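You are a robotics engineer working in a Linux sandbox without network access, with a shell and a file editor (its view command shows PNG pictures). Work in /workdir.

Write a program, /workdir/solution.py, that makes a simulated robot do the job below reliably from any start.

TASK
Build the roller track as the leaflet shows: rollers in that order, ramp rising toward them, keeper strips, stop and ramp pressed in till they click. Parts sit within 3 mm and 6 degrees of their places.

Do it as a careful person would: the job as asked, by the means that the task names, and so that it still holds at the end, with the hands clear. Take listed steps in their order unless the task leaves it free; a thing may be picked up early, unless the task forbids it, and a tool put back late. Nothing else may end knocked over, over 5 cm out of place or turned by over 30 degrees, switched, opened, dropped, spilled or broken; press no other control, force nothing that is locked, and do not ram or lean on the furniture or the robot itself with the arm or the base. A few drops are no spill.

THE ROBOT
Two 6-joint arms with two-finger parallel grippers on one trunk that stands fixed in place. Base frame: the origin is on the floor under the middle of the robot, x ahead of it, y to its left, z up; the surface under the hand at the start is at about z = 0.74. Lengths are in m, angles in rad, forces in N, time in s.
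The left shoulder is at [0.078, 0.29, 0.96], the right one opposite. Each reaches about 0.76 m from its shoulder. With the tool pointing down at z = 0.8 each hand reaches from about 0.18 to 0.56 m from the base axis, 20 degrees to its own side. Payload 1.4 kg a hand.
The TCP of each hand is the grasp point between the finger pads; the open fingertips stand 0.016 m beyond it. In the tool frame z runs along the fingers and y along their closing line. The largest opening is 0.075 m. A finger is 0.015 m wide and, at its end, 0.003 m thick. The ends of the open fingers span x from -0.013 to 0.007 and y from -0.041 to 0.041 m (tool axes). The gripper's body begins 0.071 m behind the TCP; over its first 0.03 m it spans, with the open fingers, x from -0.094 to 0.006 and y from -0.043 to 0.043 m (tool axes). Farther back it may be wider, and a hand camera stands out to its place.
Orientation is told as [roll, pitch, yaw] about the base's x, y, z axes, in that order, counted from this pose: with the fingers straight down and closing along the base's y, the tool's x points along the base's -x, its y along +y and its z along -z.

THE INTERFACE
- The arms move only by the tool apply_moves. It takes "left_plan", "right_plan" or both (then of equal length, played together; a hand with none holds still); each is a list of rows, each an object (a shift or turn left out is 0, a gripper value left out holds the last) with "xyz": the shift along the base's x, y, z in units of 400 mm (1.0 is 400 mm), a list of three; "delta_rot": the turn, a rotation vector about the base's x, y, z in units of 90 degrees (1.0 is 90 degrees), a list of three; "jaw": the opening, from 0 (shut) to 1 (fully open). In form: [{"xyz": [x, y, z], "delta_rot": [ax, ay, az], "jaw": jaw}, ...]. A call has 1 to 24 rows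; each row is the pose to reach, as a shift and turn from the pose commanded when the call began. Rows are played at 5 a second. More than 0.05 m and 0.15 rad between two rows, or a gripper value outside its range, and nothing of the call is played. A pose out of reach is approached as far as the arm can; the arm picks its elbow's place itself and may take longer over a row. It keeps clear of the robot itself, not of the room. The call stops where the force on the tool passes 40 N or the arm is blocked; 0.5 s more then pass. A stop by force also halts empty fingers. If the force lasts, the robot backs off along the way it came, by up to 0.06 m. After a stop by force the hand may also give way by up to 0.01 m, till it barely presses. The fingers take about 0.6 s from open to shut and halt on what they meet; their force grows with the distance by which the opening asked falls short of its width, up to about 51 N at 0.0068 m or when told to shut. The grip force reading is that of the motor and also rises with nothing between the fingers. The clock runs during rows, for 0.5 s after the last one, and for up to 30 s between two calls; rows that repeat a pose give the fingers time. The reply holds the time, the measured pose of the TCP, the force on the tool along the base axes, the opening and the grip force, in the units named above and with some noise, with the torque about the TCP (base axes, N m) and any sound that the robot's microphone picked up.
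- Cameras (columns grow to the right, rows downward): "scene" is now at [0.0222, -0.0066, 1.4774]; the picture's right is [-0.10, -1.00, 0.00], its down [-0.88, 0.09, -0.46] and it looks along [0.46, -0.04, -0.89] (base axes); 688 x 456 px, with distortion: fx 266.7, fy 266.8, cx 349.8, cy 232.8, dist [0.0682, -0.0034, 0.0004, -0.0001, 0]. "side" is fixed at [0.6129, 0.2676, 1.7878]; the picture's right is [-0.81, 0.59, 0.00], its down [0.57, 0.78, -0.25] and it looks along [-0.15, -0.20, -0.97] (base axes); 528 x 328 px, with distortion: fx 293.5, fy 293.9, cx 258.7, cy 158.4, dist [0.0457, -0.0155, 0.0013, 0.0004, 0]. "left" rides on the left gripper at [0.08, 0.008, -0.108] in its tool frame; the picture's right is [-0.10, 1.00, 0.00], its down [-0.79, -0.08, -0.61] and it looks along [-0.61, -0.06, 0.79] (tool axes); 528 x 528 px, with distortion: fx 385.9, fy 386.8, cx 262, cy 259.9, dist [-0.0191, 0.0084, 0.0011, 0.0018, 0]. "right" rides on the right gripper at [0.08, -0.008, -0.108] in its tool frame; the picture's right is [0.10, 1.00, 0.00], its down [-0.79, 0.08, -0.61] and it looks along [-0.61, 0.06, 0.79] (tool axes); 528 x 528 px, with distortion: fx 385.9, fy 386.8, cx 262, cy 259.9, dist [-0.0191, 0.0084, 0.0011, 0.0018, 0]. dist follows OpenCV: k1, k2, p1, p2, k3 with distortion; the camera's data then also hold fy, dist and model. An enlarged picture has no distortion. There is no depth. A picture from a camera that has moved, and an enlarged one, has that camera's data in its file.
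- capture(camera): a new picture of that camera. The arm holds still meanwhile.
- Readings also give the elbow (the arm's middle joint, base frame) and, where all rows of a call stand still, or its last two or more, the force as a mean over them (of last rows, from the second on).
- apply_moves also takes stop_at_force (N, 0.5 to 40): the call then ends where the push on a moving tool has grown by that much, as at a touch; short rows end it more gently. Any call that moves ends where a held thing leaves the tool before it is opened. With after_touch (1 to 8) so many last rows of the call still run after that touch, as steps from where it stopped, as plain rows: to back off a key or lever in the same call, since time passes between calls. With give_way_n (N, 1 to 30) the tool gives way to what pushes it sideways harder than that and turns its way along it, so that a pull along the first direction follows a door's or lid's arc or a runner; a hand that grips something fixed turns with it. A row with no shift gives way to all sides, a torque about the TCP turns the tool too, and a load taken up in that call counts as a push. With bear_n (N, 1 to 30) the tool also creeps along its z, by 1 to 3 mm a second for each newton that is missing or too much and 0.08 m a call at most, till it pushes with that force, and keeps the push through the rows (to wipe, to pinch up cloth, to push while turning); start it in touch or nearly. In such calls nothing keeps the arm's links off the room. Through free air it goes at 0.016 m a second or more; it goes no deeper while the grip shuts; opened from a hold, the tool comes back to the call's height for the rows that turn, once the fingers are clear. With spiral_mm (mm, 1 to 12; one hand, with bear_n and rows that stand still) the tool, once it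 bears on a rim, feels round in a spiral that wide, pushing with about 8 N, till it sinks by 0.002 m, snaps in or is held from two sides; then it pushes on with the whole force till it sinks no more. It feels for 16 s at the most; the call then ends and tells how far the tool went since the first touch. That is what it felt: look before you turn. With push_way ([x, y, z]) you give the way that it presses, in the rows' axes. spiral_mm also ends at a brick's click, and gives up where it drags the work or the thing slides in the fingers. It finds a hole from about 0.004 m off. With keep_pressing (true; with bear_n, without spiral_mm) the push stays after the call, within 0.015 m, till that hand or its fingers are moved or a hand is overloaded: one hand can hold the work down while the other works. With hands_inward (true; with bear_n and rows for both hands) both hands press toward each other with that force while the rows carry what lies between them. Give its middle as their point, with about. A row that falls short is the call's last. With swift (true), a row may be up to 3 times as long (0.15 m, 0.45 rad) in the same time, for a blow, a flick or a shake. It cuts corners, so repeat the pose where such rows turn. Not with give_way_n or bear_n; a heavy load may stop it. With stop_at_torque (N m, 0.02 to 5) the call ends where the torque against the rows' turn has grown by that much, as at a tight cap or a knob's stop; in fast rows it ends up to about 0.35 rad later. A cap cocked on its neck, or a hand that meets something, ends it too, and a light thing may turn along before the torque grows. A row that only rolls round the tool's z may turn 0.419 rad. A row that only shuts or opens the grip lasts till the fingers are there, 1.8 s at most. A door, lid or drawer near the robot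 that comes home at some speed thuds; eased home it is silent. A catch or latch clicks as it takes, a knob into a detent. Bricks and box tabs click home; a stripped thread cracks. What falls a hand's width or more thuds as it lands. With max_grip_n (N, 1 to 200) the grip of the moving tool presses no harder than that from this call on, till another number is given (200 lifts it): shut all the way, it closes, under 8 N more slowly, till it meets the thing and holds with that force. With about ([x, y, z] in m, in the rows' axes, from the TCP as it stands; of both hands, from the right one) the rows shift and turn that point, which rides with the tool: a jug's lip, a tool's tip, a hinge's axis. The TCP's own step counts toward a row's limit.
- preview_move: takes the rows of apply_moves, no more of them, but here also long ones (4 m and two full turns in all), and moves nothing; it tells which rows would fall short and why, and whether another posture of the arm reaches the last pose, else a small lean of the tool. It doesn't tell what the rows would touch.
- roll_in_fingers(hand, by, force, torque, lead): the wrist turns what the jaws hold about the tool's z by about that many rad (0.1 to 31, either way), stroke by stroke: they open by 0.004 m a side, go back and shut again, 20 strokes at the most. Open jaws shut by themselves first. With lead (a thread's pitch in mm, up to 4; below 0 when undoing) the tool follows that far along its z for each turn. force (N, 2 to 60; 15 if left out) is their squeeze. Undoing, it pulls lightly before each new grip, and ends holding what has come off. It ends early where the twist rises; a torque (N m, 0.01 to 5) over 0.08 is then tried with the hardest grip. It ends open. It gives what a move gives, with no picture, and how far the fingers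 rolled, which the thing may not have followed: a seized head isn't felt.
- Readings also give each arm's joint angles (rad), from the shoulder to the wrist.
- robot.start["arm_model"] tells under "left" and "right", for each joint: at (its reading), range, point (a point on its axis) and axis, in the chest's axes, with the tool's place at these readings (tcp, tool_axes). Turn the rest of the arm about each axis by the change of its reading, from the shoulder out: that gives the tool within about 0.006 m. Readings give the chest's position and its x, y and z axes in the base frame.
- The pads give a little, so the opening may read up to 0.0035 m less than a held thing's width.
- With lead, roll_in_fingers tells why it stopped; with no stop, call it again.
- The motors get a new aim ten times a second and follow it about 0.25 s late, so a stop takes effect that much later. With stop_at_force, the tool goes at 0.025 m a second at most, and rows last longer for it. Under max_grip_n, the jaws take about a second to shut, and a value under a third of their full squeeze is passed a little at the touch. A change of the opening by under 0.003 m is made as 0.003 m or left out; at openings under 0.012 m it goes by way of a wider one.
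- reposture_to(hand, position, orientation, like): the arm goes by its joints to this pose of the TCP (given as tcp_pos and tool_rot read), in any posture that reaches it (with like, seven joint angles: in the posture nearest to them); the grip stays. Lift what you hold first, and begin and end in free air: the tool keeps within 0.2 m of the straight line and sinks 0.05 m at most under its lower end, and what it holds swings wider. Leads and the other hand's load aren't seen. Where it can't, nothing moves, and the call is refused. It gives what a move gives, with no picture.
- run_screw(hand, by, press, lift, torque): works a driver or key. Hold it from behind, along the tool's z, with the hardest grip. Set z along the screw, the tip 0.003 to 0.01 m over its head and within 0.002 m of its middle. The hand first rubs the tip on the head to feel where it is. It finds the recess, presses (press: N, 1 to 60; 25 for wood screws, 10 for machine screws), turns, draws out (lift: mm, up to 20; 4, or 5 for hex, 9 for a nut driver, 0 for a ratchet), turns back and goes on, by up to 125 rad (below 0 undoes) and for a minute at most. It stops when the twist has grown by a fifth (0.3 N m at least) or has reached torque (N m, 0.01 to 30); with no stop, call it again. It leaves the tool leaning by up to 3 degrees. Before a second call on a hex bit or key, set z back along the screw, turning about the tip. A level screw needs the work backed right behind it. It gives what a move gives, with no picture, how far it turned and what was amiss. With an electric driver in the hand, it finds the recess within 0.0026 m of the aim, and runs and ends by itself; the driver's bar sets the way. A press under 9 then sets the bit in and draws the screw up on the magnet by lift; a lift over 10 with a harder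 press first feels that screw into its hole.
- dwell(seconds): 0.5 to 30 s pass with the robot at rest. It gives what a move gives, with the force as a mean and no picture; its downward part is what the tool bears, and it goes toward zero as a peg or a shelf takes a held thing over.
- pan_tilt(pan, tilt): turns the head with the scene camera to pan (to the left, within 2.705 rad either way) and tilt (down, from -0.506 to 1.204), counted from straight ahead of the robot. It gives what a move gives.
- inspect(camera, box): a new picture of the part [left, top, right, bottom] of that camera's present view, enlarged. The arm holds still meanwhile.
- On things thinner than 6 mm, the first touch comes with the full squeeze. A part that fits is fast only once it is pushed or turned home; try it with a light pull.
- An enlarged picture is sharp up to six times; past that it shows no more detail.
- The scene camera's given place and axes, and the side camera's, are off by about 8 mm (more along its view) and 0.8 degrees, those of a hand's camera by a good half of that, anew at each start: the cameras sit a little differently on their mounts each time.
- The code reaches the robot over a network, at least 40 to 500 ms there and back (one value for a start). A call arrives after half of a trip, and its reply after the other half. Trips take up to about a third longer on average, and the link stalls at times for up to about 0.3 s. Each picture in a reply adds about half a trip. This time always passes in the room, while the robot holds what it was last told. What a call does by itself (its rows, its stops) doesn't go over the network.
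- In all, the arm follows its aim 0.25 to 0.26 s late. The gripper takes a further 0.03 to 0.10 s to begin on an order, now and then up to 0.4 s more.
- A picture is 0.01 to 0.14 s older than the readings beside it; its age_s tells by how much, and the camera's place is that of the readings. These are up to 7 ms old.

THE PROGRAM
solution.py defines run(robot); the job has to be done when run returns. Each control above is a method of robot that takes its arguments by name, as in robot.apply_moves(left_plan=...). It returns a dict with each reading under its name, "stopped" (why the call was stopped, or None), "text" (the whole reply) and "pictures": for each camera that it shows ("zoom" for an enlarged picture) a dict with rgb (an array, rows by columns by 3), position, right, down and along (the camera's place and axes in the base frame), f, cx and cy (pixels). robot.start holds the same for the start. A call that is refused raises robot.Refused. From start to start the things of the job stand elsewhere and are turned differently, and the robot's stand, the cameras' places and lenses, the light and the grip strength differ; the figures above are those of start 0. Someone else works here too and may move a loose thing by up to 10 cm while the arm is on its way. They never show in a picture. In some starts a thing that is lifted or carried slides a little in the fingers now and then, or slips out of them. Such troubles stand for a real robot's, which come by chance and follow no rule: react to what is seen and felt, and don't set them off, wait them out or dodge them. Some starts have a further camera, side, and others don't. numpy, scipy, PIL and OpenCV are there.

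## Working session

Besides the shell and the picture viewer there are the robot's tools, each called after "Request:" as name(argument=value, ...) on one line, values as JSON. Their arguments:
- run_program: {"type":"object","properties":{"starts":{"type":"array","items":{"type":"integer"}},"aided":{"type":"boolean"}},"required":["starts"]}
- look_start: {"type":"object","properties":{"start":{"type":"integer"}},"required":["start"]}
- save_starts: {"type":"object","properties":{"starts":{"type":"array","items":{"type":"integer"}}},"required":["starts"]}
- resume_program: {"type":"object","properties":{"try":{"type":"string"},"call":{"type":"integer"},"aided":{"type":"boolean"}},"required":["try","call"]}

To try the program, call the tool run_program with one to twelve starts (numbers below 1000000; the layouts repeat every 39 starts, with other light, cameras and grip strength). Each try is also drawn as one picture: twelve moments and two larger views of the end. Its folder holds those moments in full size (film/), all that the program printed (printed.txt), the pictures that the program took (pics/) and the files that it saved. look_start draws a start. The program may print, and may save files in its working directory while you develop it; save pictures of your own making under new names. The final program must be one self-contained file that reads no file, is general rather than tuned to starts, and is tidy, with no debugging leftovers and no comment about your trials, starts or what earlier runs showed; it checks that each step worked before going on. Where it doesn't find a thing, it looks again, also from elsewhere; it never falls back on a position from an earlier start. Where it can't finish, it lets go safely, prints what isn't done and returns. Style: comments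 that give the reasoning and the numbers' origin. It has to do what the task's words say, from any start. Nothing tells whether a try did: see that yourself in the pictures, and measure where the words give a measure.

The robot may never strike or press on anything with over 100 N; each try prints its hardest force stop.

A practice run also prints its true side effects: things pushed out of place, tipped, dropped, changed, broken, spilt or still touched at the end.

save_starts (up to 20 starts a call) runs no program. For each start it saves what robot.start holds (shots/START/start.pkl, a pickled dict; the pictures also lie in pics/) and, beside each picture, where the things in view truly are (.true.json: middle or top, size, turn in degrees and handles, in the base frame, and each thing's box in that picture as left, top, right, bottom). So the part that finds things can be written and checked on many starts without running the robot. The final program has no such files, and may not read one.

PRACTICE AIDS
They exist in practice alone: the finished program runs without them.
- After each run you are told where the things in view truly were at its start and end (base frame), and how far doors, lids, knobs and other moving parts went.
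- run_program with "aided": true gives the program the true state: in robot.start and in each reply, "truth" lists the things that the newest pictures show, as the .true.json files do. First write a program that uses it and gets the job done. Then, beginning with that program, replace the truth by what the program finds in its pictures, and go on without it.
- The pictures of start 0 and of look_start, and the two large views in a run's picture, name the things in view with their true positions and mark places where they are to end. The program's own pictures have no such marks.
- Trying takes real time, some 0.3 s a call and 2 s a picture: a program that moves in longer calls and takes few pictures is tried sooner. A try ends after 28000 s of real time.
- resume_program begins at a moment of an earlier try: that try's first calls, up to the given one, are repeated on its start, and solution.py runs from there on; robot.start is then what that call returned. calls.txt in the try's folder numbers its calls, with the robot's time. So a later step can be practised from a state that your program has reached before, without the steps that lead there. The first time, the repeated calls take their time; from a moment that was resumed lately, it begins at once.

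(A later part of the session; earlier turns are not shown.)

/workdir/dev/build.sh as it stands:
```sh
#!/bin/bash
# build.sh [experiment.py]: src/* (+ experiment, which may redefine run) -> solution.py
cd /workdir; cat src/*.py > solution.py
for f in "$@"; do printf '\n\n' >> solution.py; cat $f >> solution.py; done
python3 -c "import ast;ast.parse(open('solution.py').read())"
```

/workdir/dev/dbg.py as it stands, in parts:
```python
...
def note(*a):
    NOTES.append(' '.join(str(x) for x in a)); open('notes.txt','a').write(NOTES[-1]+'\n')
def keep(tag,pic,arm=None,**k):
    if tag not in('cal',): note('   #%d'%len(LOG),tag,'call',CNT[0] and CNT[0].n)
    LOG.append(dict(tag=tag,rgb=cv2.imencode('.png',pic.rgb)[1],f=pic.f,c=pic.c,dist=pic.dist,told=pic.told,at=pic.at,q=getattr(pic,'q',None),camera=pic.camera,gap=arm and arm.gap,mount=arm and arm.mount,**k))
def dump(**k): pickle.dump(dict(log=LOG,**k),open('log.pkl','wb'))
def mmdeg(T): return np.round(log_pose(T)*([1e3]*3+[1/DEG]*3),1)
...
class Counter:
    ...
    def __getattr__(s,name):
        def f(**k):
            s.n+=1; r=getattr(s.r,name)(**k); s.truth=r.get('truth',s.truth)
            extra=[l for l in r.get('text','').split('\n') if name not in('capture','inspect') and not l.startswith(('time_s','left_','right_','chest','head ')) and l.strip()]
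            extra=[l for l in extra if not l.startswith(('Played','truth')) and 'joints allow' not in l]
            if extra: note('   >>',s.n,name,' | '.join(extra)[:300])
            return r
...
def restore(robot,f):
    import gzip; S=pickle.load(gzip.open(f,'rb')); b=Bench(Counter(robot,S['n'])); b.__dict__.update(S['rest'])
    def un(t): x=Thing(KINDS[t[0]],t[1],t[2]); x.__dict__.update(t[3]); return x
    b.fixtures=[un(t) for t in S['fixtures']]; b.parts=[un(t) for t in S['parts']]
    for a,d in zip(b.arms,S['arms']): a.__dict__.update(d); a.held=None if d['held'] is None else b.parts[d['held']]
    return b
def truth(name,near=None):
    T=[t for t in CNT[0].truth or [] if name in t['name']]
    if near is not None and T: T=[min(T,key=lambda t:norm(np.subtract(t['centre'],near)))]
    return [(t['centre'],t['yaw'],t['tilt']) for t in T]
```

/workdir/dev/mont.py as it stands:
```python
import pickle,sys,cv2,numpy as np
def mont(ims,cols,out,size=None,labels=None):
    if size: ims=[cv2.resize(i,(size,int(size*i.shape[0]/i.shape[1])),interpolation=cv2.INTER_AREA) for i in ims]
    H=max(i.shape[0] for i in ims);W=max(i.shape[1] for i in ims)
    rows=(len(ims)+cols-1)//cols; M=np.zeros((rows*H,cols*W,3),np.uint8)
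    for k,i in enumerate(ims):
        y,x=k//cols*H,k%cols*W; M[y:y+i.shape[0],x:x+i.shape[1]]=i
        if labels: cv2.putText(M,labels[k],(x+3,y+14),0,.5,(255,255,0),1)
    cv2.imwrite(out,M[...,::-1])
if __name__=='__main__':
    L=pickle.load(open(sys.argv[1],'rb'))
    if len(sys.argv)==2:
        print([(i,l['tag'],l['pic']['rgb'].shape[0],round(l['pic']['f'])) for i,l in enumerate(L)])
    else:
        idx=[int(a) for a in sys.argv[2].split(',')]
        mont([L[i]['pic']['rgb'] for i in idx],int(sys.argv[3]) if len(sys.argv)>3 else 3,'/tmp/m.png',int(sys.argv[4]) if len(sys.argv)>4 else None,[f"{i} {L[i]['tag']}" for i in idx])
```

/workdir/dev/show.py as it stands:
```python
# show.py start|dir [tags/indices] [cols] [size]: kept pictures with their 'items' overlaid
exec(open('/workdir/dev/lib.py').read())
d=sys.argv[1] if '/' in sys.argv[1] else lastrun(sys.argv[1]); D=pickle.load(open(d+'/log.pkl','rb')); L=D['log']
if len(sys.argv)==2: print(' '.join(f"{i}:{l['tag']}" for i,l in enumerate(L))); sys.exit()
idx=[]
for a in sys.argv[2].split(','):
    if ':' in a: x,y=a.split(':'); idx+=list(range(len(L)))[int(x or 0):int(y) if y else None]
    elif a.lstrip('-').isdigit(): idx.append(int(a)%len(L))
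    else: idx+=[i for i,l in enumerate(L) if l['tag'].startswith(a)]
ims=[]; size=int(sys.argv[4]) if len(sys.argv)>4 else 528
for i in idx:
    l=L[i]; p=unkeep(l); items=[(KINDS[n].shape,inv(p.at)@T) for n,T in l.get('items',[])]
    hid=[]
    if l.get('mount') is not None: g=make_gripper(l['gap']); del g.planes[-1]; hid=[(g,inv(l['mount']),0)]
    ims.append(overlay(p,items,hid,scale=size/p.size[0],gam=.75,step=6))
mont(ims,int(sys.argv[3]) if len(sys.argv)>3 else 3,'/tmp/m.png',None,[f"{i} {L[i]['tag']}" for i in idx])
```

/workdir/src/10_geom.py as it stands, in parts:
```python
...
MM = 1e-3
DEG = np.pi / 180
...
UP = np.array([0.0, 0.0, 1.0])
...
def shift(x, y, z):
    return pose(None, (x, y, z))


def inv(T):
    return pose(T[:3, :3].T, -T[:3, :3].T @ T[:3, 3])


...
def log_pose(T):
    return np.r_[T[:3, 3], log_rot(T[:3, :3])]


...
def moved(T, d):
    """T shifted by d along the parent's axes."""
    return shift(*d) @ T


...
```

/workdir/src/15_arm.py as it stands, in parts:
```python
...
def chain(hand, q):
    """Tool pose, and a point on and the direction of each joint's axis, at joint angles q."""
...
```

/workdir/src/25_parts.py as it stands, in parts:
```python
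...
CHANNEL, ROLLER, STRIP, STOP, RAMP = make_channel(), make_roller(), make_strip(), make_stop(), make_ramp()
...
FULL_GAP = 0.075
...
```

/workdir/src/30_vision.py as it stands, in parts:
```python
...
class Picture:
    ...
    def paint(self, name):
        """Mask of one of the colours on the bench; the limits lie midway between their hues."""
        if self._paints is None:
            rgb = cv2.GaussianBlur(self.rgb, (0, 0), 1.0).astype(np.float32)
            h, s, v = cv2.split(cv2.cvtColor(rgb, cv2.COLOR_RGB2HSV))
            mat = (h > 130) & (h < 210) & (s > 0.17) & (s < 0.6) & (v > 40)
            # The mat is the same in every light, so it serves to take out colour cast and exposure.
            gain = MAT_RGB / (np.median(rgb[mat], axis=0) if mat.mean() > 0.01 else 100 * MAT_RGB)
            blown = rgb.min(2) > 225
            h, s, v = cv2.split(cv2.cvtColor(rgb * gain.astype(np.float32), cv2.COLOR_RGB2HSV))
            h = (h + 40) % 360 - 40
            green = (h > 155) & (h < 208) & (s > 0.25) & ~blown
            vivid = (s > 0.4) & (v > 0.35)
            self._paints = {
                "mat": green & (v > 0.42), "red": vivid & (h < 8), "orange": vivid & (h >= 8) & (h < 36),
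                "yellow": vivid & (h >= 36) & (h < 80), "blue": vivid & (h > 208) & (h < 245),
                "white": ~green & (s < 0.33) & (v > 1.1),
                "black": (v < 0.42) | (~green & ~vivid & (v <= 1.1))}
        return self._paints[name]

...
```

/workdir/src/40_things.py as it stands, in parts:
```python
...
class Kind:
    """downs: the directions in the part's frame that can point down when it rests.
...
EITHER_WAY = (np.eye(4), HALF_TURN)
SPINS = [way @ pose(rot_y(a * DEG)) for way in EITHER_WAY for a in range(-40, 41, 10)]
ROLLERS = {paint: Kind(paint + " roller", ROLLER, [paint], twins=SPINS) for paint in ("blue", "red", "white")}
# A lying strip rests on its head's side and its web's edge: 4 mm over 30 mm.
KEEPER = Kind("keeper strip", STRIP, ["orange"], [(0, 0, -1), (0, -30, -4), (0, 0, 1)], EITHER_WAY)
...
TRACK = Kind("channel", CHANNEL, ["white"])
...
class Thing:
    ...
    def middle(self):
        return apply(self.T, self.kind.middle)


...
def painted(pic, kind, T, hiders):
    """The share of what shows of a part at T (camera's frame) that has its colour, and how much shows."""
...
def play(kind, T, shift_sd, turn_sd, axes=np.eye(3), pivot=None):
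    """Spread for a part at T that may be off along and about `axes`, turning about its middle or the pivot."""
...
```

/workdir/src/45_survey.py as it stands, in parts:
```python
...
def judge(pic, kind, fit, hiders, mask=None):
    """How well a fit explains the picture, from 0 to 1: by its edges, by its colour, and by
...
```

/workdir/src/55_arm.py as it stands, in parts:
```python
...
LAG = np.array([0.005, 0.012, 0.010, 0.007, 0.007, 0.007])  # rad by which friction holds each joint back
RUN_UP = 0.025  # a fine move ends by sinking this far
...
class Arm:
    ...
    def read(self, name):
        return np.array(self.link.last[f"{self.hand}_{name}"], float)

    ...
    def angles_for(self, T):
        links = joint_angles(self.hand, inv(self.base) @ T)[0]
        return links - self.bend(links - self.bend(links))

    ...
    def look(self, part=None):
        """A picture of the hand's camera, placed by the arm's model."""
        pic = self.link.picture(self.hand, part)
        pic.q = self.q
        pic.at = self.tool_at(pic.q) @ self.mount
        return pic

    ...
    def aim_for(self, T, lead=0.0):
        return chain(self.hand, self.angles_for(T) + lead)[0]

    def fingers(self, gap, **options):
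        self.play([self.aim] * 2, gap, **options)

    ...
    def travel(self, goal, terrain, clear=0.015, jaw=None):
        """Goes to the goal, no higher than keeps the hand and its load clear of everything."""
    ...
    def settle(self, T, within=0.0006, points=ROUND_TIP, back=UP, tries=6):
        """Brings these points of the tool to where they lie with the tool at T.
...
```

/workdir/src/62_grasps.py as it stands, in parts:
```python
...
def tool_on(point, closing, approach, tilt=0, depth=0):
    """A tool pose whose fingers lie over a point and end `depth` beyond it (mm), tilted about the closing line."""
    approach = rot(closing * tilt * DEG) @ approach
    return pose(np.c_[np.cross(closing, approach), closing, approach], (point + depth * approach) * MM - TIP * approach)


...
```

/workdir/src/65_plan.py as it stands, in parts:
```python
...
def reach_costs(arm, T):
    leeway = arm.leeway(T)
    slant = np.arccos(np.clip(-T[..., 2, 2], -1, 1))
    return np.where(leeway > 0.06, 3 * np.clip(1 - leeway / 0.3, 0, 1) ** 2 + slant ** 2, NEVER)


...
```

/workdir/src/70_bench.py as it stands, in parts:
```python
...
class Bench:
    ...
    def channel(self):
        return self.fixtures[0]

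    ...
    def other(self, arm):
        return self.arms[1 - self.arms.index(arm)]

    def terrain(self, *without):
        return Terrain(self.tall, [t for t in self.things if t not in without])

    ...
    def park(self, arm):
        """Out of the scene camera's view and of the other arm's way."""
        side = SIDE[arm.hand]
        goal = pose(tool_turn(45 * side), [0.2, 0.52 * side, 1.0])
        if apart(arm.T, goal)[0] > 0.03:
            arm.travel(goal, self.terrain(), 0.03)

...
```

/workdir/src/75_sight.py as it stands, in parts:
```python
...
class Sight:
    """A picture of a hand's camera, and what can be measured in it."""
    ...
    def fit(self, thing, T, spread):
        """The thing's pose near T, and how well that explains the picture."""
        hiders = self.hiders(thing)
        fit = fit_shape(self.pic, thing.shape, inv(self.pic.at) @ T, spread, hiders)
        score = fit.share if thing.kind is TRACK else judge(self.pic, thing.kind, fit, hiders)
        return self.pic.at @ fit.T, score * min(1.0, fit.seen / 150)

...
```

Request:
resume_program(try="012_start0", call=237, aided=true)

```text
start 0: the program ran to its end; ended at 536 s after 7 calls; force stops 0; side effects: none; picture: runs/013_start0/film.png
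truly, at the start (base frame, m): track channel middle [0.367, 0.03, 0.756], turned -92.0 degrees; plain roller middle [0.306, 0.335, 0.763], turned 0.0 degrees; brake roller middle [0.372, -0.335, 0.763], turned 0.0 degrees; plain roller middle [0.437, 0.335, 0.763], turned 0.0 degrees; plain roller middle [0.504, 0.335, 0.763], turned 0.0 degrees; brake roller middle [0.503, -0.335, 0.763], turned 0.0 degrees; plain roller middle [0.437, -0.335, 0.763], turned 0.0 degrees; plain roller middle [0.305, -0.335, 0.763], turned 0.0 degrees; entry roller middle [0.371, 0.335, 0.763], turned 0.0 degrees; keeper strip middle [0.635, 0.174, 0.745], turned 91.0 degrees; keeper strip middle [0.486, 0.136, 0.763], turned 73.0 degrees; keeper strip middle [0.49, -0.135, 0.763], turned -90.0 degrees; keeper strip middle [0.603, -0.068, 0.745], turned 101.0 degrees; carton stop middle [0.251, -0.124, 0.751], turned -154.0 degrees; entry ramp middle [0.257, 0.185, 0.755], turned -75.0 degrees
truly, at the end (base frame, m): track channel middle [0.367, 0.03, 0.756], turned -92.0 degrees; plain roller middle [0.306, 0.335, 0.763], turned 0.0 degrees; brake roller middle [0.372, 0.16, 0.765], turned 88.0 degrees; plain roller middle [0.437, 0.335, 0.763], turned 0.0 degrees; plain roller middle [0.504, 0.335, 0.763], turned 0.0 degrees; brake roller middle [0.366, 0.004, 0.765], turned 88.0 degrees; plain roller middle [0.437, -0.335, 0.763], turned 0.0 degrees; plain roller middle [0.305, -0.335, 0.763], turned 0.0 degrees; entry roller middle [0.361, -0.151, 0.765], turned -92.0 degrees; keeper strip middle [0.635, 0.174, 0.745], turned 91.0 degrees; keeper strip middle [0.486, 0.136, 0.763], turned 73.0 degrees; keeper strip middle [0.49, -0.135, 0.763], turned -90.0 degrees; keeper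 strip middle [0.603, -0.068, 0.745], turned 101.0 degrees; carton stop middle [0.251, -0.124, 0.751], turned -154.0 degrees; entry ramp middle [0.257, 0.185, 0.755], turned -75.0 degrees
failed
time 534.8 6.588006973266602
```

```bash
cd /workdir; cat runs/013_start0/notes.txt | cut -c1-200 | tail -25; python3 dev/show.py 0 -1: 1 700
```

```text
pick white roller left cost 0.5 w40 tip[ 0  0 10] dir[ 0.  0. -1.] lean0
  settle left 0 [0.7 0.2 0.1] 0.33
 loose white roller [0.26] [0.3 0.  0. ] [1.1 0.5 1.5]
   #0 loose call 244
Traceback (most recent call last):
  File "solution.py", line 2083, in run
    while p.seat is None: h.move(p,[S])
                          ~~~~~~^^^^^^^
  File "solution.py", line 2002, in move
    arm = self.pick(plan)
  File "solution.py", line 1918, in pick
    raise Trouble(f"the {part.kind.name} is not where it was")
<run_path>.Trouble: the white roller is not where it was
```

View /tmp/m.png

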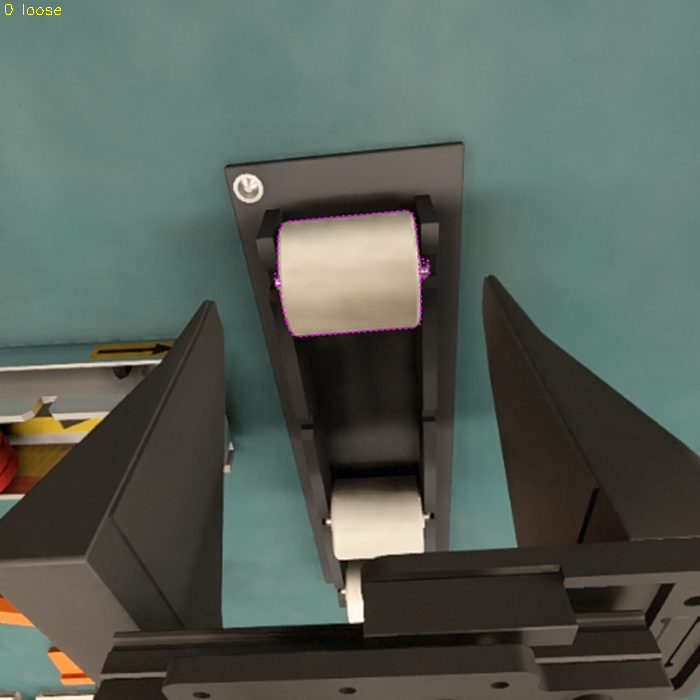

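```bash
cd /workdir; cat > dev/sub.py <<'E'
def sub(f,a,b,n=1):
    f=f if f.startswith('/') else __import__('glob').glob('/workdir/src/'+f+'*')[0] if f[0].isdigit() else '/workdir/'+f
    s=open(f).read(); assert a in s,(f,a); open(f,'w').write(s.replace(a,b) if n==0 else s.replace(a,b,n))
def between(f,a,b,new):
    f=__import__('glob').glob('/workdir/src/'+f+'*')[0]
    s=open(f).read(); i=s.index(a); j=s.index(b,i) if b else len(s); open(f,'w').write(s[:i]+new+s[j:])
E
python3 - <<'E'
exec(open('dev/sub.py').read())
sub('30','''"white": ~green & (s < 0.33) & (v > 1.1),''','''"white": ~green & (s < 0.33) & (v > 1.1), "shaded white": ~green & (s < 0.33) & (v > 0.72),''')
sub('40','''ROLLERS = {paint: Kind(paint + " roller", ROLLER, [paint], twins=SPINS) for paint in ("blue", "red", "white")}''','''ROLLERS = {paints[0]: Kind(paints[0] + " roller", ROLLER, paints, twins=SPINS)
           for paints in (["blue"], ["red"], ["white", "shaded white"])}''')
sub('75','''        score = fit.share if thing.kind is TRACK else judge(self.pic, thing.kind, fit, hiders)
''','''        # From near by the edges tell more than the colour, which the hand's shadow changes.
        colour = 1.0 if thing.kind is TRACK else 0.3 + 0.7 * painted(self.pic, thing.kind, fit.T, hiders)[0]
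        score = fit.share * colour - 0.002 * fit.strain
''')
E
dev/build.sh dev/dbg.py dev/x_2.py
```

```text
(no output)
```

Request:
resume_program(try="012_start0", call=237, aided=true)

```text
start 0: the program ran to its end; ended at 1077 s after 255 calls; force stops 2, the hardest at 42 N; side effects: none; picture: runs/014_start0/film.png
truly, at the start (base frame, m): track channel middle [0.367, 0.03, 0.756], turned -92.0 degrees; plain roller middle [0.306, 0.335, 0.763], turned 0.0 degrees; brake roller middle [0.372, -0.335, 0.763], turned 0.0 degrees; plain roller middle [0.437, 0.335, 0.763], turned 0.0 degrees; plain roller middle [0.504, 0.335, 0.763], turned 0.0 degrees; brake roller middle [0.503, -0.335, 0.763], turned 0.0 degrees; plain roller middle [0.437, -0.335, 0.763], turned 0.0 degrees; plain roller middle [0.305, -0.335, 0.763], turned 0.0 degrees; entry roller middle [0.371, 0.335, 0.763], turned 0.0 degrees; keeper strip middle [0.635, 0.174, 0.745], turned 91.0 degrees; keeper strip middle [0.486, 0.136, 0.763], turned 73.0 degrees; keeper strip middle [0.49, -0.135, 0.763], turned -90.0 degrees; keeper strip middle [0.603, -0.068, 0.745], turned 101.0 degrees; carton stop middle [0.251, -0.124, 0.751], turned -154.0 degrees; entry ramp middle [0.257, 0.185, 0.755], turned -75.0 degrees
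truly, at the end (base frame, m): track channel middle [0.366, 0.03, 0.756], turned -92.0 degrees; plain roller middle [0.371, 0.212, 0.765], turned -92.0 degrees; brake roller middle [0.369, 0.16, 0.765], turned 88.0 degrees; plain roller middle [0.368, 0.108, 0.765], turned -92.0 degrees; plain roller middle [0.366, 0.056, 0.765], turned -92.0 degrees; brake roller middle [0.366, 0.004, 0.765], turned 88.0 degrees; plain roller middle [0.364, -0.048, 0.765], turned 88.0 degrees; plain roller middle [0.362, -0.1, 0.765], turned 88.0 degrees; entry roller middle [0.361, -0.152, 0.765], turned -91.0 degrees; keeper strip middle [0.635, 0.174, 0.745], turned 91.0 degrees; keeper strip middle [0.397, 0.133, 0.763], turned -92.0 degrees; keeper strip middle [0.336, -0.073, 0.763], turned -92.0 degrees; keeper strip middle [0.603, -0.068, 0.745], turned 101.0 degrees; carton stop middle [0.251, -0.124, 0.751], turned -154.0 degrees; entry ramp middle [0.257, 0.185, 0.755], turned -75.0 degrees; leaflet middle [0.795, 0.235, 0.873], turned -89.0 degrees
time 1077.3 284.2610533237457
```

```bash
cd /workdir; grep -E "down|TRUTH|CHECK" runs/014_start0/notes.txt | cut -c1-150 | head -16; sed -n '/CHECKPOINT rollers/,$p' runs/014_start0/notes.txt | cut -c1-230
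```

```text
 down [-0.1 -0.1 -0.2]
 down [-0.2  0.2  0.1] [-0.7  0.8  2.6] 0
TRUTH [([0.373, 0.212, 0.765], -91.0, 11)] [([0.367, 0.03, 0.756], -92.0, 0)] [0.3755 0.2167 0.765 ]
 down [-0.5 -0.1 -0.3]
 down [0.2 0.3 0.2] [ 0.6 -0.2  1.2] 0
TRUTH [([0.37, 0.108, 0.765], -92.0, 11)] [([0.367, 0.03, 0.756], -92.0, 0)] [0.3721 0.1129 0.765 ]
 down [ 0.2  0.2 -0.2]
 down [-0.4  0.5 -0.2] [ 0.  -0.1  3.3] 0
TRUTH [([0.368, 0.056, 0.765], -92.0, 11)] [([0.367, 0.03, 0.756], -92.0, 0)] [0.3705 0.061  0.765 ]
 down [-0.7  0.4  0.1]
 down [-0.1 -0.   0.4] [-0.3  0.2  3.8] 0
TRUTH [([0.364, -0.048, 0.765], 88.0, 11)] [([0.367, 0.03, 0.756], -92.0, 0)] [ 0.3679 -0.0418  0.765 ]
 down [-0.3  0.5  0.1]
 down [ 0.3  0.8 -0. ] [1.  0.1 3.4] 0
TRUTH [([0.363, -0.1, 0.765], 88.0, 11)] [([0.367, 0.03, 0.756], -92.0, 0)] [ 0.3666 -0.0939  0.765 ]
CHECKPOINT rollers call 391 t 861.2
CHECKPOINT rollers call 391 t 861.2
pick keeper strip right cost 1.3 w13 tip[ 0  0 32] dir[ 0.17  0.   -0.98] lean0
  settle right 0 [-0.2 -0.3 -1.7] 0.32
 loose keeper strip [0.84 0.4 ] [-0.   0.1  0. ] [ 0.2  0.5 -0.4]
   #29 loose call 395
  settle right 3 [ 0.  -0.1 -0.2] 0.03
 down [-0.5  0.4  0.1]
 gap 11.9 of 13.2 force 51
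 held 0.84 gap 11.9 [ 0.3 -0.3 -1.9 -2.6  0.6  0.4]
   #30 held call 404
next goal cost 2.3 [ 0.339 -0.066  0.743] 
  settle right 1 [0.3 0.  1.3] 0.30
 held 0.81 gap 11.9 [ 1.3  0.2  1.4 -0.1 -1.   0.1]
   #31 held call 409
 channel 0.90 [ 0.5 -0.1  0.7  0.4  0.1 -0.1]
 off [-0.2 -0.6 -3.6 -0.7  1.1 -0.1]
  settle right 4 [ 0.9  1.5 -0.3] 0.18
 held 0.84 gap 11.9 [ 0.3  0.1  0.5  0.2 -0.2 -0. ]
   #32 held call 415
 channel 0.90 [ 0.3 -0.3  0.8  0.4  0.1  0. ]
 off [ 1.3 -0.6 -0.3  0.1  0.2 -0.1]
  settle right 4 [ 0.1 -0.1  0.6] 0.16
 held 0.81 gap 11.9 [-0.1  0.   0.1 -0.   0.  -0. ]
   #33 held call 421
 channel 0.87 [-0.5  0.6  0.1  0.4  0.1  0. ]
 off [ 0.4 -0.6  0.1  0.  -0.1 -0.1]
  settle right 4 [-0.4 -0.2 -0.8] 0.23
 held 0.83 gap 11.9 [-0.4  0.   0.2  0.1  0.2 -0. ]
   #34 held call 427
 channel 0.87 [ 0.  -0.3  0.3  0.3  0.1  0. ]
 off [-0.5  1.   0.5  0.5 -0.3 -0. ]
  settle right 3 [0.1 0.2 0.2] 0.19
 held 0.83 gap 11.9 [-0.6  0.   0.3  0.1  0.1 -0. ]
   #35 held call 432
 channel 0.90 [ 0.1  0.   0.4  0.4  0.2 -0. ]
 off [-0.3  0.  -0.4  0.1 -0.2  0.1]
 down [ 0.2  1.1 26.4] [-2.2 -1.5 20.3] 0
  press 3 [ 0.2  1.2 26.3] [ 0.4  0.1 -0.2] [-1.9 -1.5 21.4] [0.22 0.13 0.09] [([0.337, -0.07, 0.791], -92.0, 4)]
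  press 6 [ 0.2  1.2 26.1] [ 0.4  0.1 -0.2] [-2.2 -1.7 22.8] [0.11 0.1  0.12] [([0.337, -0.07, 0.791], -92.0, 4)]
  press 10 [ 0.3  1.3 25.9] [ 0.5  0.1 -0.2] [-3.9 -1.8 23.5] [0.24 0.15 0.12] [([0.337, -0.07, 0.791], -92.0, 4)]
  press 15 [ 0.5  1.6 26. ] [ 0.6  0.1 -0.2] [-4.5 -2.6 28. ] [0.09 0.16 0.13] [([0.337, -0.07, 0.791], -92.0, 4)]
  press 20 [ 0.2  1.5 25. ] [ 0.6  0.1 -0.2] [-4.1 -3.1 30.3] [0.17 0.17 0.16] [([0.338, -0.07, 0.791], -92.0, 4)]
  press 25 [-0.3  0.8 22. ] [ 0.4  0.4 -0.1] [-4.9 -2.6 31.4] [0.2  0.12 0.18] [([0.338, -0.07, 0.791], -92.0, 5)]
  press 30 [-0.2  0.9 21.8] [ 0.4  0.4 -0.1] [-6.  -4.9 34.7] [0.24 0.18 0.18] [([0.338, -0.07, 0.791], -92.0, 5)]
   >> 441 apply_moves stops so far: 1, the hardest at 41 N | stopped in row 2 (right hand): the force on the tool passed its limit at 41 N (the readings are from after the stop); the commanded pose is now the measured one
  press 40 [-7.3 -5.8 24.3] [-0.6  1.6  0.1] [-0.3 -0.3  0.6] [-0.05  0.02 -0.01] [([0.329, -0.078, 0.787], -92.0, 3)]
   #36 pressed call 442
   >> 443 apply_moves stops so far: 1, the hardest at 41 N
   >> 444 apply_moves stops so far: 1, the hardest at 41 N
   >> 445 apply_moves stops so far: 1, the hardest at 41 N
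   #37 put call 446
TRUTH [([0.337, -0.073, 0.763], -92.0, 0)] [([0.368, 0.03, 0.756], -92.0, 0)] [ 0.3392 -0.0665  0.762 ]
pick keeper strip left cost 1.4 w13 tip[ 0  0 32] dir[ 0.  0. -1.] lean0
   >> 447 apply_moves stops so far: 1, the hardest at 41 N
   >> 448 apply_moves stops so far: 1, the hardest at 41 N
   >> 449 apply_moves stops so far: 1, the hardest at 41 N
   >> 450 apply_moves stops so far: 1, the hardest at 41 N
   >> 451 apply_moves stops so far: 1, the hardest at 41 N
   >> 452 apply_moves stops so far: 1, the hardest at 41 N
   >> 453 apply_moves stops so far: 1, the hardest at 41 N
  settle left 0 [ 0.   0.2 -1. ] 0.46
 loose keeper strip [0.95 0.43] [-0.4 -0.2 -0. ] [ 0.4 -0.1 -2.2]
   #38 loose call 454
   >> 455 apply_moves stops so far: 1, the hardest at 41 N
   >> 456 apply_moves stops so far: 1, the hardest at 41 N
   >> 457 apply_moves stops so far: 1, the hardest at 41 N
   >> 458 apply_moves stops so far: 1, the hardest at 41 N
   >> 459 apply_moves stops so far: 1, the hardest at 41 N
  settle left 3 [ 0.2  0.3 -0.7] 0.18
   >> 460 apply_moves stops so far: 1, the hardest at 41 N
 down [-0.5  0.1 -0.3]
   >> 461 apply_moves stops so far: 1, the hardest at 41 N
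 gap 11.9 of 13.2 force 51
   >> 462 apply_moves stops so far: 1, the hardest at 41 N
 held 0.92 gap 11.9 [-0.   0.3 -2.   2.1  0.7  0.1]
   #39 held call 463
next goal cost 1.6 [0.401 0.138 0.743] 
   >> 464 apply_moves stops so far: 1, the hardest at 41 N
   >> 465 apply_moves stops so far: 1, the hardest at 41 N
   >> 466 apply_moves stops so far: 1, the hardest at 41 N
   >> 467 apply_moves stops so far: 1, the hardest at 41 N
   >> 468 apply_moves stops so far: 1, the hardest at 41 N
   >> 469 apply_moves stops so far: 1, the hardest at 41 N
  settle left 1 [0.2 0.3 1.2] 0.11
 held 0.91 gap 11.9 [ 0.  -0.1  1.3 -0.1 -1.4 -0.3]
   #40 held call 470
 channel 0.89 [ 0.7  0.3  0.4 -0.2 -0.  -0. ]
 off [-1.1 -0.5 -2.9  0.1  1.3  0.2]
   >> 471 apply_moves stops so far: 1, the hardest at 41 N
   >> 472 apply_moves stops so far: 1, the hardest at 41 N
   >> 473 apply_moves stops so far: 1, the hardest at 41 N
   >> 474 apply_moves stops so far: 1, the hardest at 41 N
   >> 475 apply_moves stops so far: 1, the hardest at 41 N
  settle left 4 [ 0.4 -0.3 -0.2] 0.19
 held 0.92 gap 11.9 [-0.  -0.   0.4 -0.   0.3  0. ]
   #41 held call 476
 channel 0.88 [ 0.3 -0.2  0.3 -0.1 -0.1  0. ]
 off [-0.3 -0.3 -0.  -0.2 -0.5 -0. ]
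   >> 477 apply_moves stops so far: 1, the hardest at 41 N
 down [-0.4 -0.2 25.6] [-2.1  2.5 18.3] 0
   >> 478 apply_moves stops so far: 1, the hardest at 41 N
  press 3 [-0.4 -0.2 25.4] [0.2 0.3 0. ] [-2.5  2.7 18.4] [ 0.38  0.23 -0.02] [([0.398, 0.132, 0.791], -92.0, 2)]
   >> 479 apply_moves stops so far: 1, the hardest at 41 N
  press 6 [-0.3 -0.3 25.3] [0.2 0.3 0. ] [-1.1  3.4 19.8] [0.41 0.26 0.  ] [([0.398, 0.132, 0.791], -92.0, 2)]
   >> 480 apply_moves stops so far: 1, the hardest at 41 N
  press 10 [-0.3 -0.3 24.9] [0.2 0.3 0. ] [-2.4  2.9 22.1] [0.42 0.3  0.01] [([0.398, 0.132, 0.791], -92.0, 2)]
   >> 481 apply_moves stops so far: 1, the hardest at 41 N
  press 15 [-0.3 -0.5 24.5] [0.2 0.5 0. ] [-2.7  5.1 24.3] [ 0.4   0.3  -0.05] [([0.398, 0.132, 0.791], -92.0, 2)]
   >> 482 apply_moves stops so far: 1, the hardest at 41 N
  press 20 [ 0.2 -0.4 23.8] [0.2 0.9 0. ] [-3.6  5.2 27.2] [ 0.46  0.31 -0.04] [([0.398, 0.132, 0.791], -92.0, 3)]
   >> 483 apply_moves stops so far: 1, the hardest at 41 N
  press 25 [ 0.1 -0.1 22. ] [-0.1  0.9  0. ] [-3.4  5.7 29.5] [ 0.45  0.35 -0.01] [([0.398, 0.132, 0.791], -92.0, 3)]
   >> 484 apply_moves stops so far: 1, the hardest at 41 N
  press 30 [-0.7 -0.3 19.6] [-0.3  0.9  0. ] [-4.8  7.  30.7] [0.44 0.4  0.01] [([0.399, 0.132, 0.791], -92.0, 3)]
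   >> 485 apply_moves stops so far: 1, the hardest at 41 N
  press 40 [ 0.1 -0.5 18.7] [-0.4  1.4  0. ] [-5.1  7.8 36. ] [ 0.43  0.45 -0.1 ] [([0.399, 0.131, 0.791], -92.0, 4)]
   >> 486 apply_moves stops so far: 2, the hardest at 42 N | stopped in row 2 (left hand): the force on the tool passed its limit at 42 N (the readings are from after the stop); the commanded pose is now the measured one
  press 50 [-3.3  0.8 27.2] [-1.3  2.1  0. ] [-0.1  0.7  2.6] [-0.15  0.09 -0.07] [([0.394, 0.132, 0.791], -92.0, 6)]
   #42 pressed call 487
   >> 488 apply_moves stops so far: 2, the hardest at 42 N
   >> 489 apply_moves stops so far: 2, the hardest at 42 N
   >> 490 apply_moves stops so far: 2, the hardest at 42 N
   #43 put call 491
TRUTH [([0.397, 0.133, 0.763], -92.0, 0)] [([0.366, 0.03, 0.756], -92.0, 0)] [0.401 0.137 0.762]
   >> 492 dwell stops so far: 2, the hardest at 42 N
CHECKPOINT two call 492 t 1077.3
```

```bash
cd /workdir; sed -i "s/and 'joints allow' not in l/and 'joints allow' not in l and not l.startswith('stops so far')/" dev/dbg.py; python3 - <<'E'
exec(open('/workdir/dev/lib.py').read())
L=pickle.load(open('runs/014_start0/log.pkl','rb'))['log']
ims=[cv2.resize(cv2.imdecode(L[i]['rgb'],1)[40:400,80:440],None,fx=1.7,fy=1.7,interpolation=cv2.INTER_CUBIC) for i in (35,36,37,41,42,43)]
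mont(ims,3,'/tmp/m.png')
E
```

```text
(no output)
```

View /tmp/m.png

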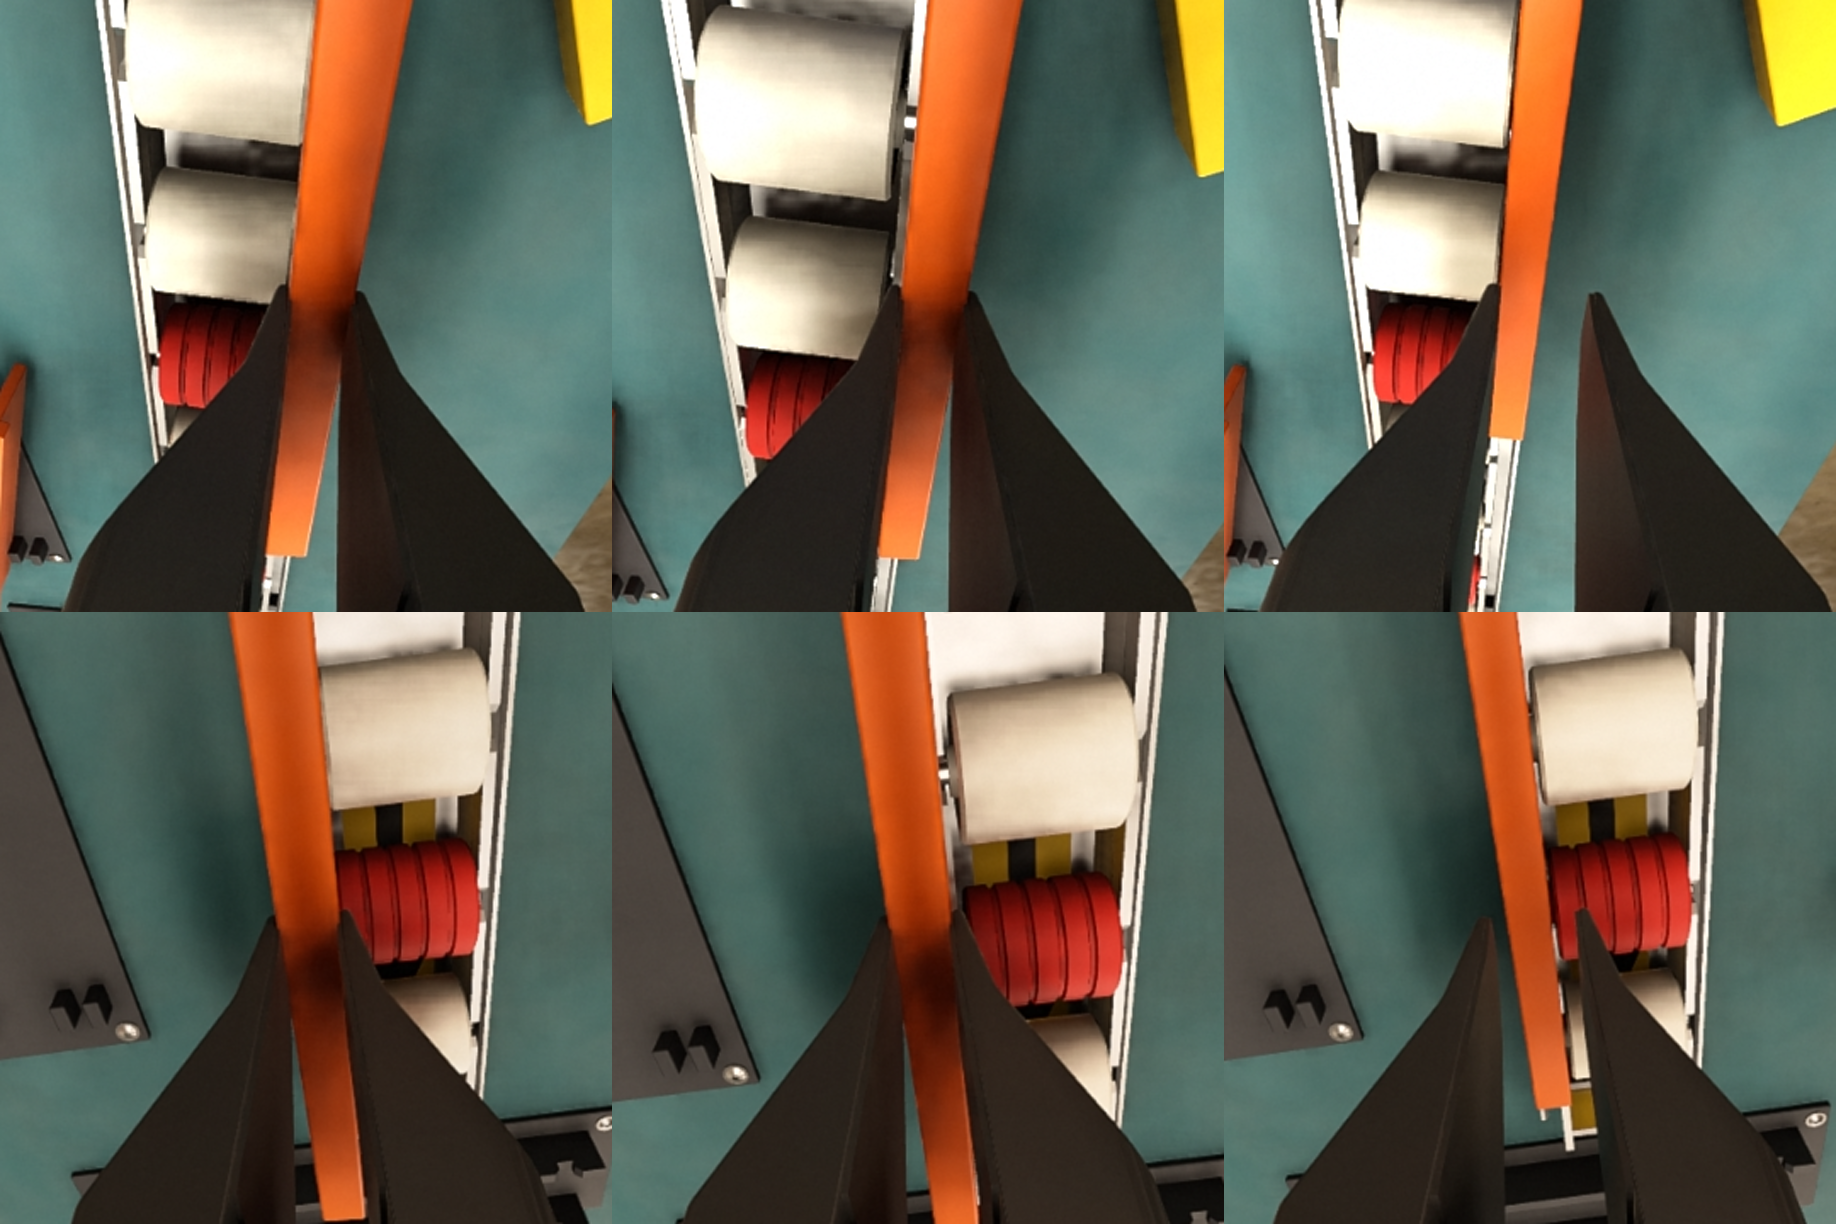

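```bash
cd /workdir; cat > dev/x_3.py <<'E'
def run(robot):
    b=restore(robot,'/workdir/runs/014_start0/cp_two.pkl'); t0=time.time()
    try:
        for p in sorted([p for p in b.parts if p.kind is KEEPER and p.seat is not None],key=lambda p:-p.middle[1]):
            arm=b.arms[int(p.middle[1]<0)]; b.park(b.other(arm))
            T=min([p.T@w@tool_on(38*UP,Y,-UP) for w in EITHER_WAY],key=lambda T:float(reach_costs(arm,T)))
            arm.travel(moved(T,.04*UP),b.terrain(),jaw=FULL_GAP); arm.settle(moved(T,.03*UP),tries=1)
            keep('before',arm.look((130,60,400,330)),arm,items=[(p.kind.name,p.T)])
            arm.fingers(0)
            arm.settle(moved(T,.008*UP))
            for d in (-4,-2,0,2,4,7,10,13,16,20,24,28,32,36,40,45):
                r=arm.play([arm.aim_for(moved(T,-d*MM*UP),arm.lead)]*2,may_stop=True)
                note('  press',d,np.round((arm.T-T)[:3,3]*1e3,1),arm.read('ft_force'),truth('strip',p.middle))
                if r['stopped']: break
            arm.play([arm.aim_for(moved(T,.04*UP))]*2,FULL_GAP)
            keep('after',arm.look(),arm,items=[(p.kind.name,p.T)])
            note('TRUTH',truth('strip',p.middle),truth('channel'),np.round(p.middle,4))
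    except Exception: note(traceback.format_exc()); print('failed')
    finally: print('time',b.link.last['time_s'],time.time()-t0); dump()
E
dev/build.sh dev/dbg.py dev/x_3.py
```

```text
(no output)
```

Request:
resume_program(try="014_start0", call=492, aided=true)

```text
start 0: the program ran to its end; ended at 1195 s after 62 calls; force stops 2, the hardest at 42 N; side effects: none; picture: runs/015_start0/film.png
truly, at the start (base frame, m): track channel middle [0.367, 0.03, 0.756], turned -92.0 degrees; plain roller middle [0.306, 0.335, 0.763], turned 0.0 degrees; brake roller middle [0.372, -0.335, 0.763], turned 0.0 degrees; plain roller middle [0.437, 0.335, 0.763], turned 0.0 degrees; plain roller middle [0.504, 0.335, 0.763], turned 0.0 degrees; brake roller middle [0.503, -0.335, 0.763], turned 0.0 degrees; plain roller middle [0.437, -0.335, 0.763], turned 0.0 degrees; plain roller middle [0.305, -0.335, 0.763], turned 0.0 degrees; entry roller middle [0.371, 0.335, 0.763], turned 0.0 degrees; keeper strip middle [0.635, 0.174, 0.745], turned 91.0 degrees; keeper strip middle [0.486, 0.136, 0.763], turned 73.0 degrees; keeper strip middle [0.49, -0.135, 0.763], turned -90.0 degrees; keeper strip middle [0.603, -0.068, 0.745], turned 101.0 degrees; carton stop middle [0.251, -0.124, 0.751], turned -154.0 degrees; entry ramp middle [0.257, 0.185, 0.755], turned -75.0 degrees
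truly, at the end (base frame, m): track channel middle [0.36, 0.03, 0.756], turned -92.0 degrees; plain roller middle [0.367, 0.212, 0.765], turned -92.0 degrees; brake roller middle [0.365, 0.16, 0.765], turned 88.0 degrees; plain roller middle [0.363, 0.108, 0.765], turned -92.0 degrees; plain roller middle [0.361, 0.055, 0.765], turned -92.0 degrees; brake roller middle [0.36, 0.004, 0.765], turned 88.0 degrees; plain roller middle [0.358, -0.048, 0.765], turned 88.0 degrees; plain roller middle [0.356, -0.1, 0.765], turned 88.0 degrees; entry roller middle [0.354, -0.152, 0.765], turned -92.0 degrees; keeper strip middle [0.635, 0.174, 0.745], turned 91.0 degrees; keeper strip middle [0.392, 0.133, 0.762], turned -92.0 degrees; keeper strip middle [0.329, -0.073, 0.762], turned -92.0 degrees; keeper strip middle [0.603, -0.068, 0.745], turned 101.0 degrees; carton stop middle [0.251, -0.124, 0.751], turned -154.0 degrees; entry ramp middle [0.257, 0.185, 0.755], turned -75.0 degrees
time 1193.8 45.95685958862305
```

```bash
cd /workdir; cat $(ls -d runs/*_start0 | tail -1)/notes.txt | cut -c1-200 | tail -60
```

```text
  settle left 0 [-2.7  1.5  9.8] 0.91
   #0 before call 497
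  settle left 5 [-0.6  0.5 -0.4] 0.11
  press -4 [-0.1 -0.3  4.5] [-0.4  0.   1.6] [([0.397, 0.133, 0.763], -92.0, 0)]
  press -2 [ 0.3 -0.7  1.6] [0.8 0.4 0.7] [([0.397, 0.133, 0.763], -92.0, 0)]
  press 0 [ 0.4 -0.7  0.4] [-0.3  0.1  2.9] [([0.397, 0.133, 0.763], -92.0, 0)]
  press 2 [ 0.6 -0.5  0.3] [0.  0.1 2.3] [([0.397, 0.133, 0.763], -92.0, 0)]
  press 4 [ 0.6 -0.5  0.1] [ 0.3 -0.9  4.7] [([0.397, 0.133, 0.763], -92.0, 0)]
  press 7 [ 0.7 -0.4 -0.1] [-0.1 -0.3  5.3] [([0.397, 0.133, 0.763], -92.0, 0)]
  press 10 [ 0.7 -0.2 -0.2] [ 0.2 -1.1  6.8] [([0.397, 0.133, 0.763], -92.0, 0)]
  press 13 [ 0.9 -0.1 -0.5] [-0.5 -0.9  7.9] [([0.397, 0.133, 0.763], -92.0, 0)]
  press 16 [ 1.1  0.1 -0.9] [-1.5 -0.7  9.5] [([0.397, 0.133, 0.763], -92.0, 0)]
  press 20 [ 1.2 -0.1 -1.2] [-1.5 -0.8 10.5] [([0.398, 0.133, 0.763], -92.0, 0)]
  press 24 [ 1.3  0.1 -1.4] [-1.5 -0.8 14.2] [([0.398, 0.133, 0.763], -92.0, 0)]
  press 28 [ 1.5  0.4 -1.8] [-2.1  0.3 15.9] [([0.398, 0.133, 0.763], -92.0, 0)]
  press 32 [ 1.7  0.4 -2.4] [-4.1  0.4 17.5] [([0.398, 0.133, 0.763], -92.0, 0)]
  press 36 [ 1.7  0.4 -2.7] [-3.4  1.1 18.3] [([0.398, 0.133, 0.763], -92.0, 0)]
  press 40 [ 1.5  0.4 -3. ] [-4.5  1.  19.9] [([0.398, 0.133, 0.763], -92.0, 0)]
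   >> 520 apply_moves heard: snap
  press 45 [ 1.3  0.2 -4.3] [-4.7  0.2 23.1] [([0.397, 0.133, 0.762], -92.0, 0)]
   #1 after call 522
TRUTH [([0.394, 0.133, 0.762], -91.0, 0)] [([0.364, 0.03, 0.756], -91.0, 0)] [0.401 0.137 0.762]
  settle right 0 [-6.  -5.7  1.5] 1.60
   #2 before call 530
  settle right 4 [-0.5 -0.4 -1.1] 0.28
  press -4 [0.5 0.7 5.3] [ 0.5 -0.4  0.8] [([0.334, -0.073, 0.763], -91.0, 0)]
  press -2 [-0.  -0.2  3.6] [-0.4 -1.   0.9] [([0.334, -0.073, 0.763], -91.0, 0)]
  press 0 [0.1 0.1 1. ] [-0.4 -0.5  1.7] [([0.334, -0.073, 0.763], -91.0, 0)]
  press 2 [0.1 0.2 0.8] [ 0.  -0.6  3.7] [([0.334, -0.073, 0.763], -91.0, 0)]
  press 4 [0.1 0.2 0.7] [0.7 0.  4.8] [([0.334, -0.073, 0.763], -91.0, 0)]
  press 7 [0.1 0.2 0.5] [-0.4 -1.5  6.4] [([0.334, -0.073, 0.763], -91.0, 0)]
  press 10 [-0.1  0.   0.5] [ 0.  -0.1  7.7] [([0.334, -0.073, 0.763], -91.0, 0)]
  press 13 [-0.1  0.   0.3] [-0.3  0.6  8.8] [([0.334, -0.073, 0.763], -91.0, 0)]
  press 16 [-0.3  0.1  0.2] [-0.5  0.2 10. ] [([0.334, -0.073, 0.763], -91.0, 0)]
  press 20 [0.1 0.3 0.1] [-1.3  0.6 12. ] [([0.334, -0.073, 0.763], -91.0, 0)]
  press 24 [ 0.2  0.1 -0.1] [-0.7 -0.1 14.1] [([0.334, -0.073, 0.763], -91.0, 0)]
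  press 28 [ 0.2  0.1 -0.3] [-1.2  0.7 16.5] [([0.334, -0.073, 0.763], -91.0, 0)]
  press 32 [ 0.2  0.  -0.8] [-3.2 -0.6 18.7] [([0.334, -0.073, 0.763], -91.0, 0)]
  press 36 [ 0.4 -0.3 -1.1] [-2.1 -1.  19.3] [([0.334, -0.073, 0.763], -91.0, 0)]
  press 40 [ 0.4 -0.1 -1.3] [-3.7 -1.6 22.7] [([0.334, -0.073, 0.763], -91.0, 0)]
   >> 552 apply_moves heard: snap
  press 45 [ 0.2 -0.  -2.4] [-3.1 -1.6 23.6] [([0.334, -0.073, 0.762], -91.0, 0)]
   #3 after call 554
TRUTH [([0.329, -0.073, 0.762], -92.0, 0)] [([0.36, 0.03, 0.756], -92.0, 0)] [ 0.3393 -0.0674  0.762 ]
```

```bash
cd /workdir
cat > dev/x_4.py <<'E'
def run(robot):
    b=restore(robot,'/workdir/runs/014_start0/cp_rollers.pkl'); t0=time.time(); C=b.channel.T.copy()
    try:
      for arm,x in ((b.arms[1],.222),(b.arms[0],-.1)):
        b.park(b.other(arm)); seat=shift(x,0,.003)
        T=min([C@seat@w@tool_on(75*UP,Y,-UP) for w in EITHER_WAY],key=lambda T:float(reach_costs(arm,T)))
        arm.travel(moved(T,.04*UP),b.terrain(),jaw=.044); arm.settle(T,tries=3)
        q=arm.angles_for(T); before=arm.angles_for(moved(T,RUN_UP*UP)); side=np.where(q-before<-.002,-1,1); note(arm.hand,'move',q-before,'lead',arm.lead)
        swing=before-side*np.maximum(4*LAG-np.abs(q-before),0); L=lambda a,b,n:list(np.linspace(a,b,n+1)[1:])
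        far=q-side*np.maximum(np.abs(q-before),4*LAG)
        ways={'now':[before,swing,swing,(swing+before)/2,before]+L(before,q,4)+[q],
              'slow':[before,swing,swing,(swing+before)/2,before]+L(before,q,12)+[q],
              'joint':[before,far,far]+L(far,q,8)+[q],
              'fast':[before,far,far,far]+L(far,q,2)+[q,q],
              'dither':[q+LAG*a*(-1)**i for i,a in enumerate(np.linspace(2.2,.5,18))]+[q,q]}
        for name,way in ways.items():
            R=[];V=[];Q=[]
            for i in range(6):
                arm.play([chain(arm.hand,a+arm.lead*(name!='dither'))[0] for a in way]); R.append(mmdeg(inv(T)@arm.T)); Q.append((arm.q-q)*1e3)
                if name in('now','joint','dither'):
                    s=Sight(b,arm); F,sc=s.fit(b.channel,C,play(TRACK,C,[.002,.002,.001],np.array([.3,.3,.5])*DEG,pivot=(C@seat)[:3,3])); V.append(log_pose(inv(C@seat)@F@seat)*([1e3]*3+[1/DEG]*3))
            R=np.array(R); note(name,'read mean',R.mean(0).round(1),'sd',R.std(0).round(2),'q sd',np.std(Q,0).round(1),'vis sd',np.std(V,0).round(2) if V else '', np.mean(V,0).round(1) if V else '')
            note('    ',R[:,1])
    except Exception: note(traceback.format_exc()); print('failed')
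    finally: print('time',b.link.last['time_s'],time.time()-t0); dump()
E
dev/build.sh dev/dbg.py dev/x_4.py
```

```text
(no output)
```

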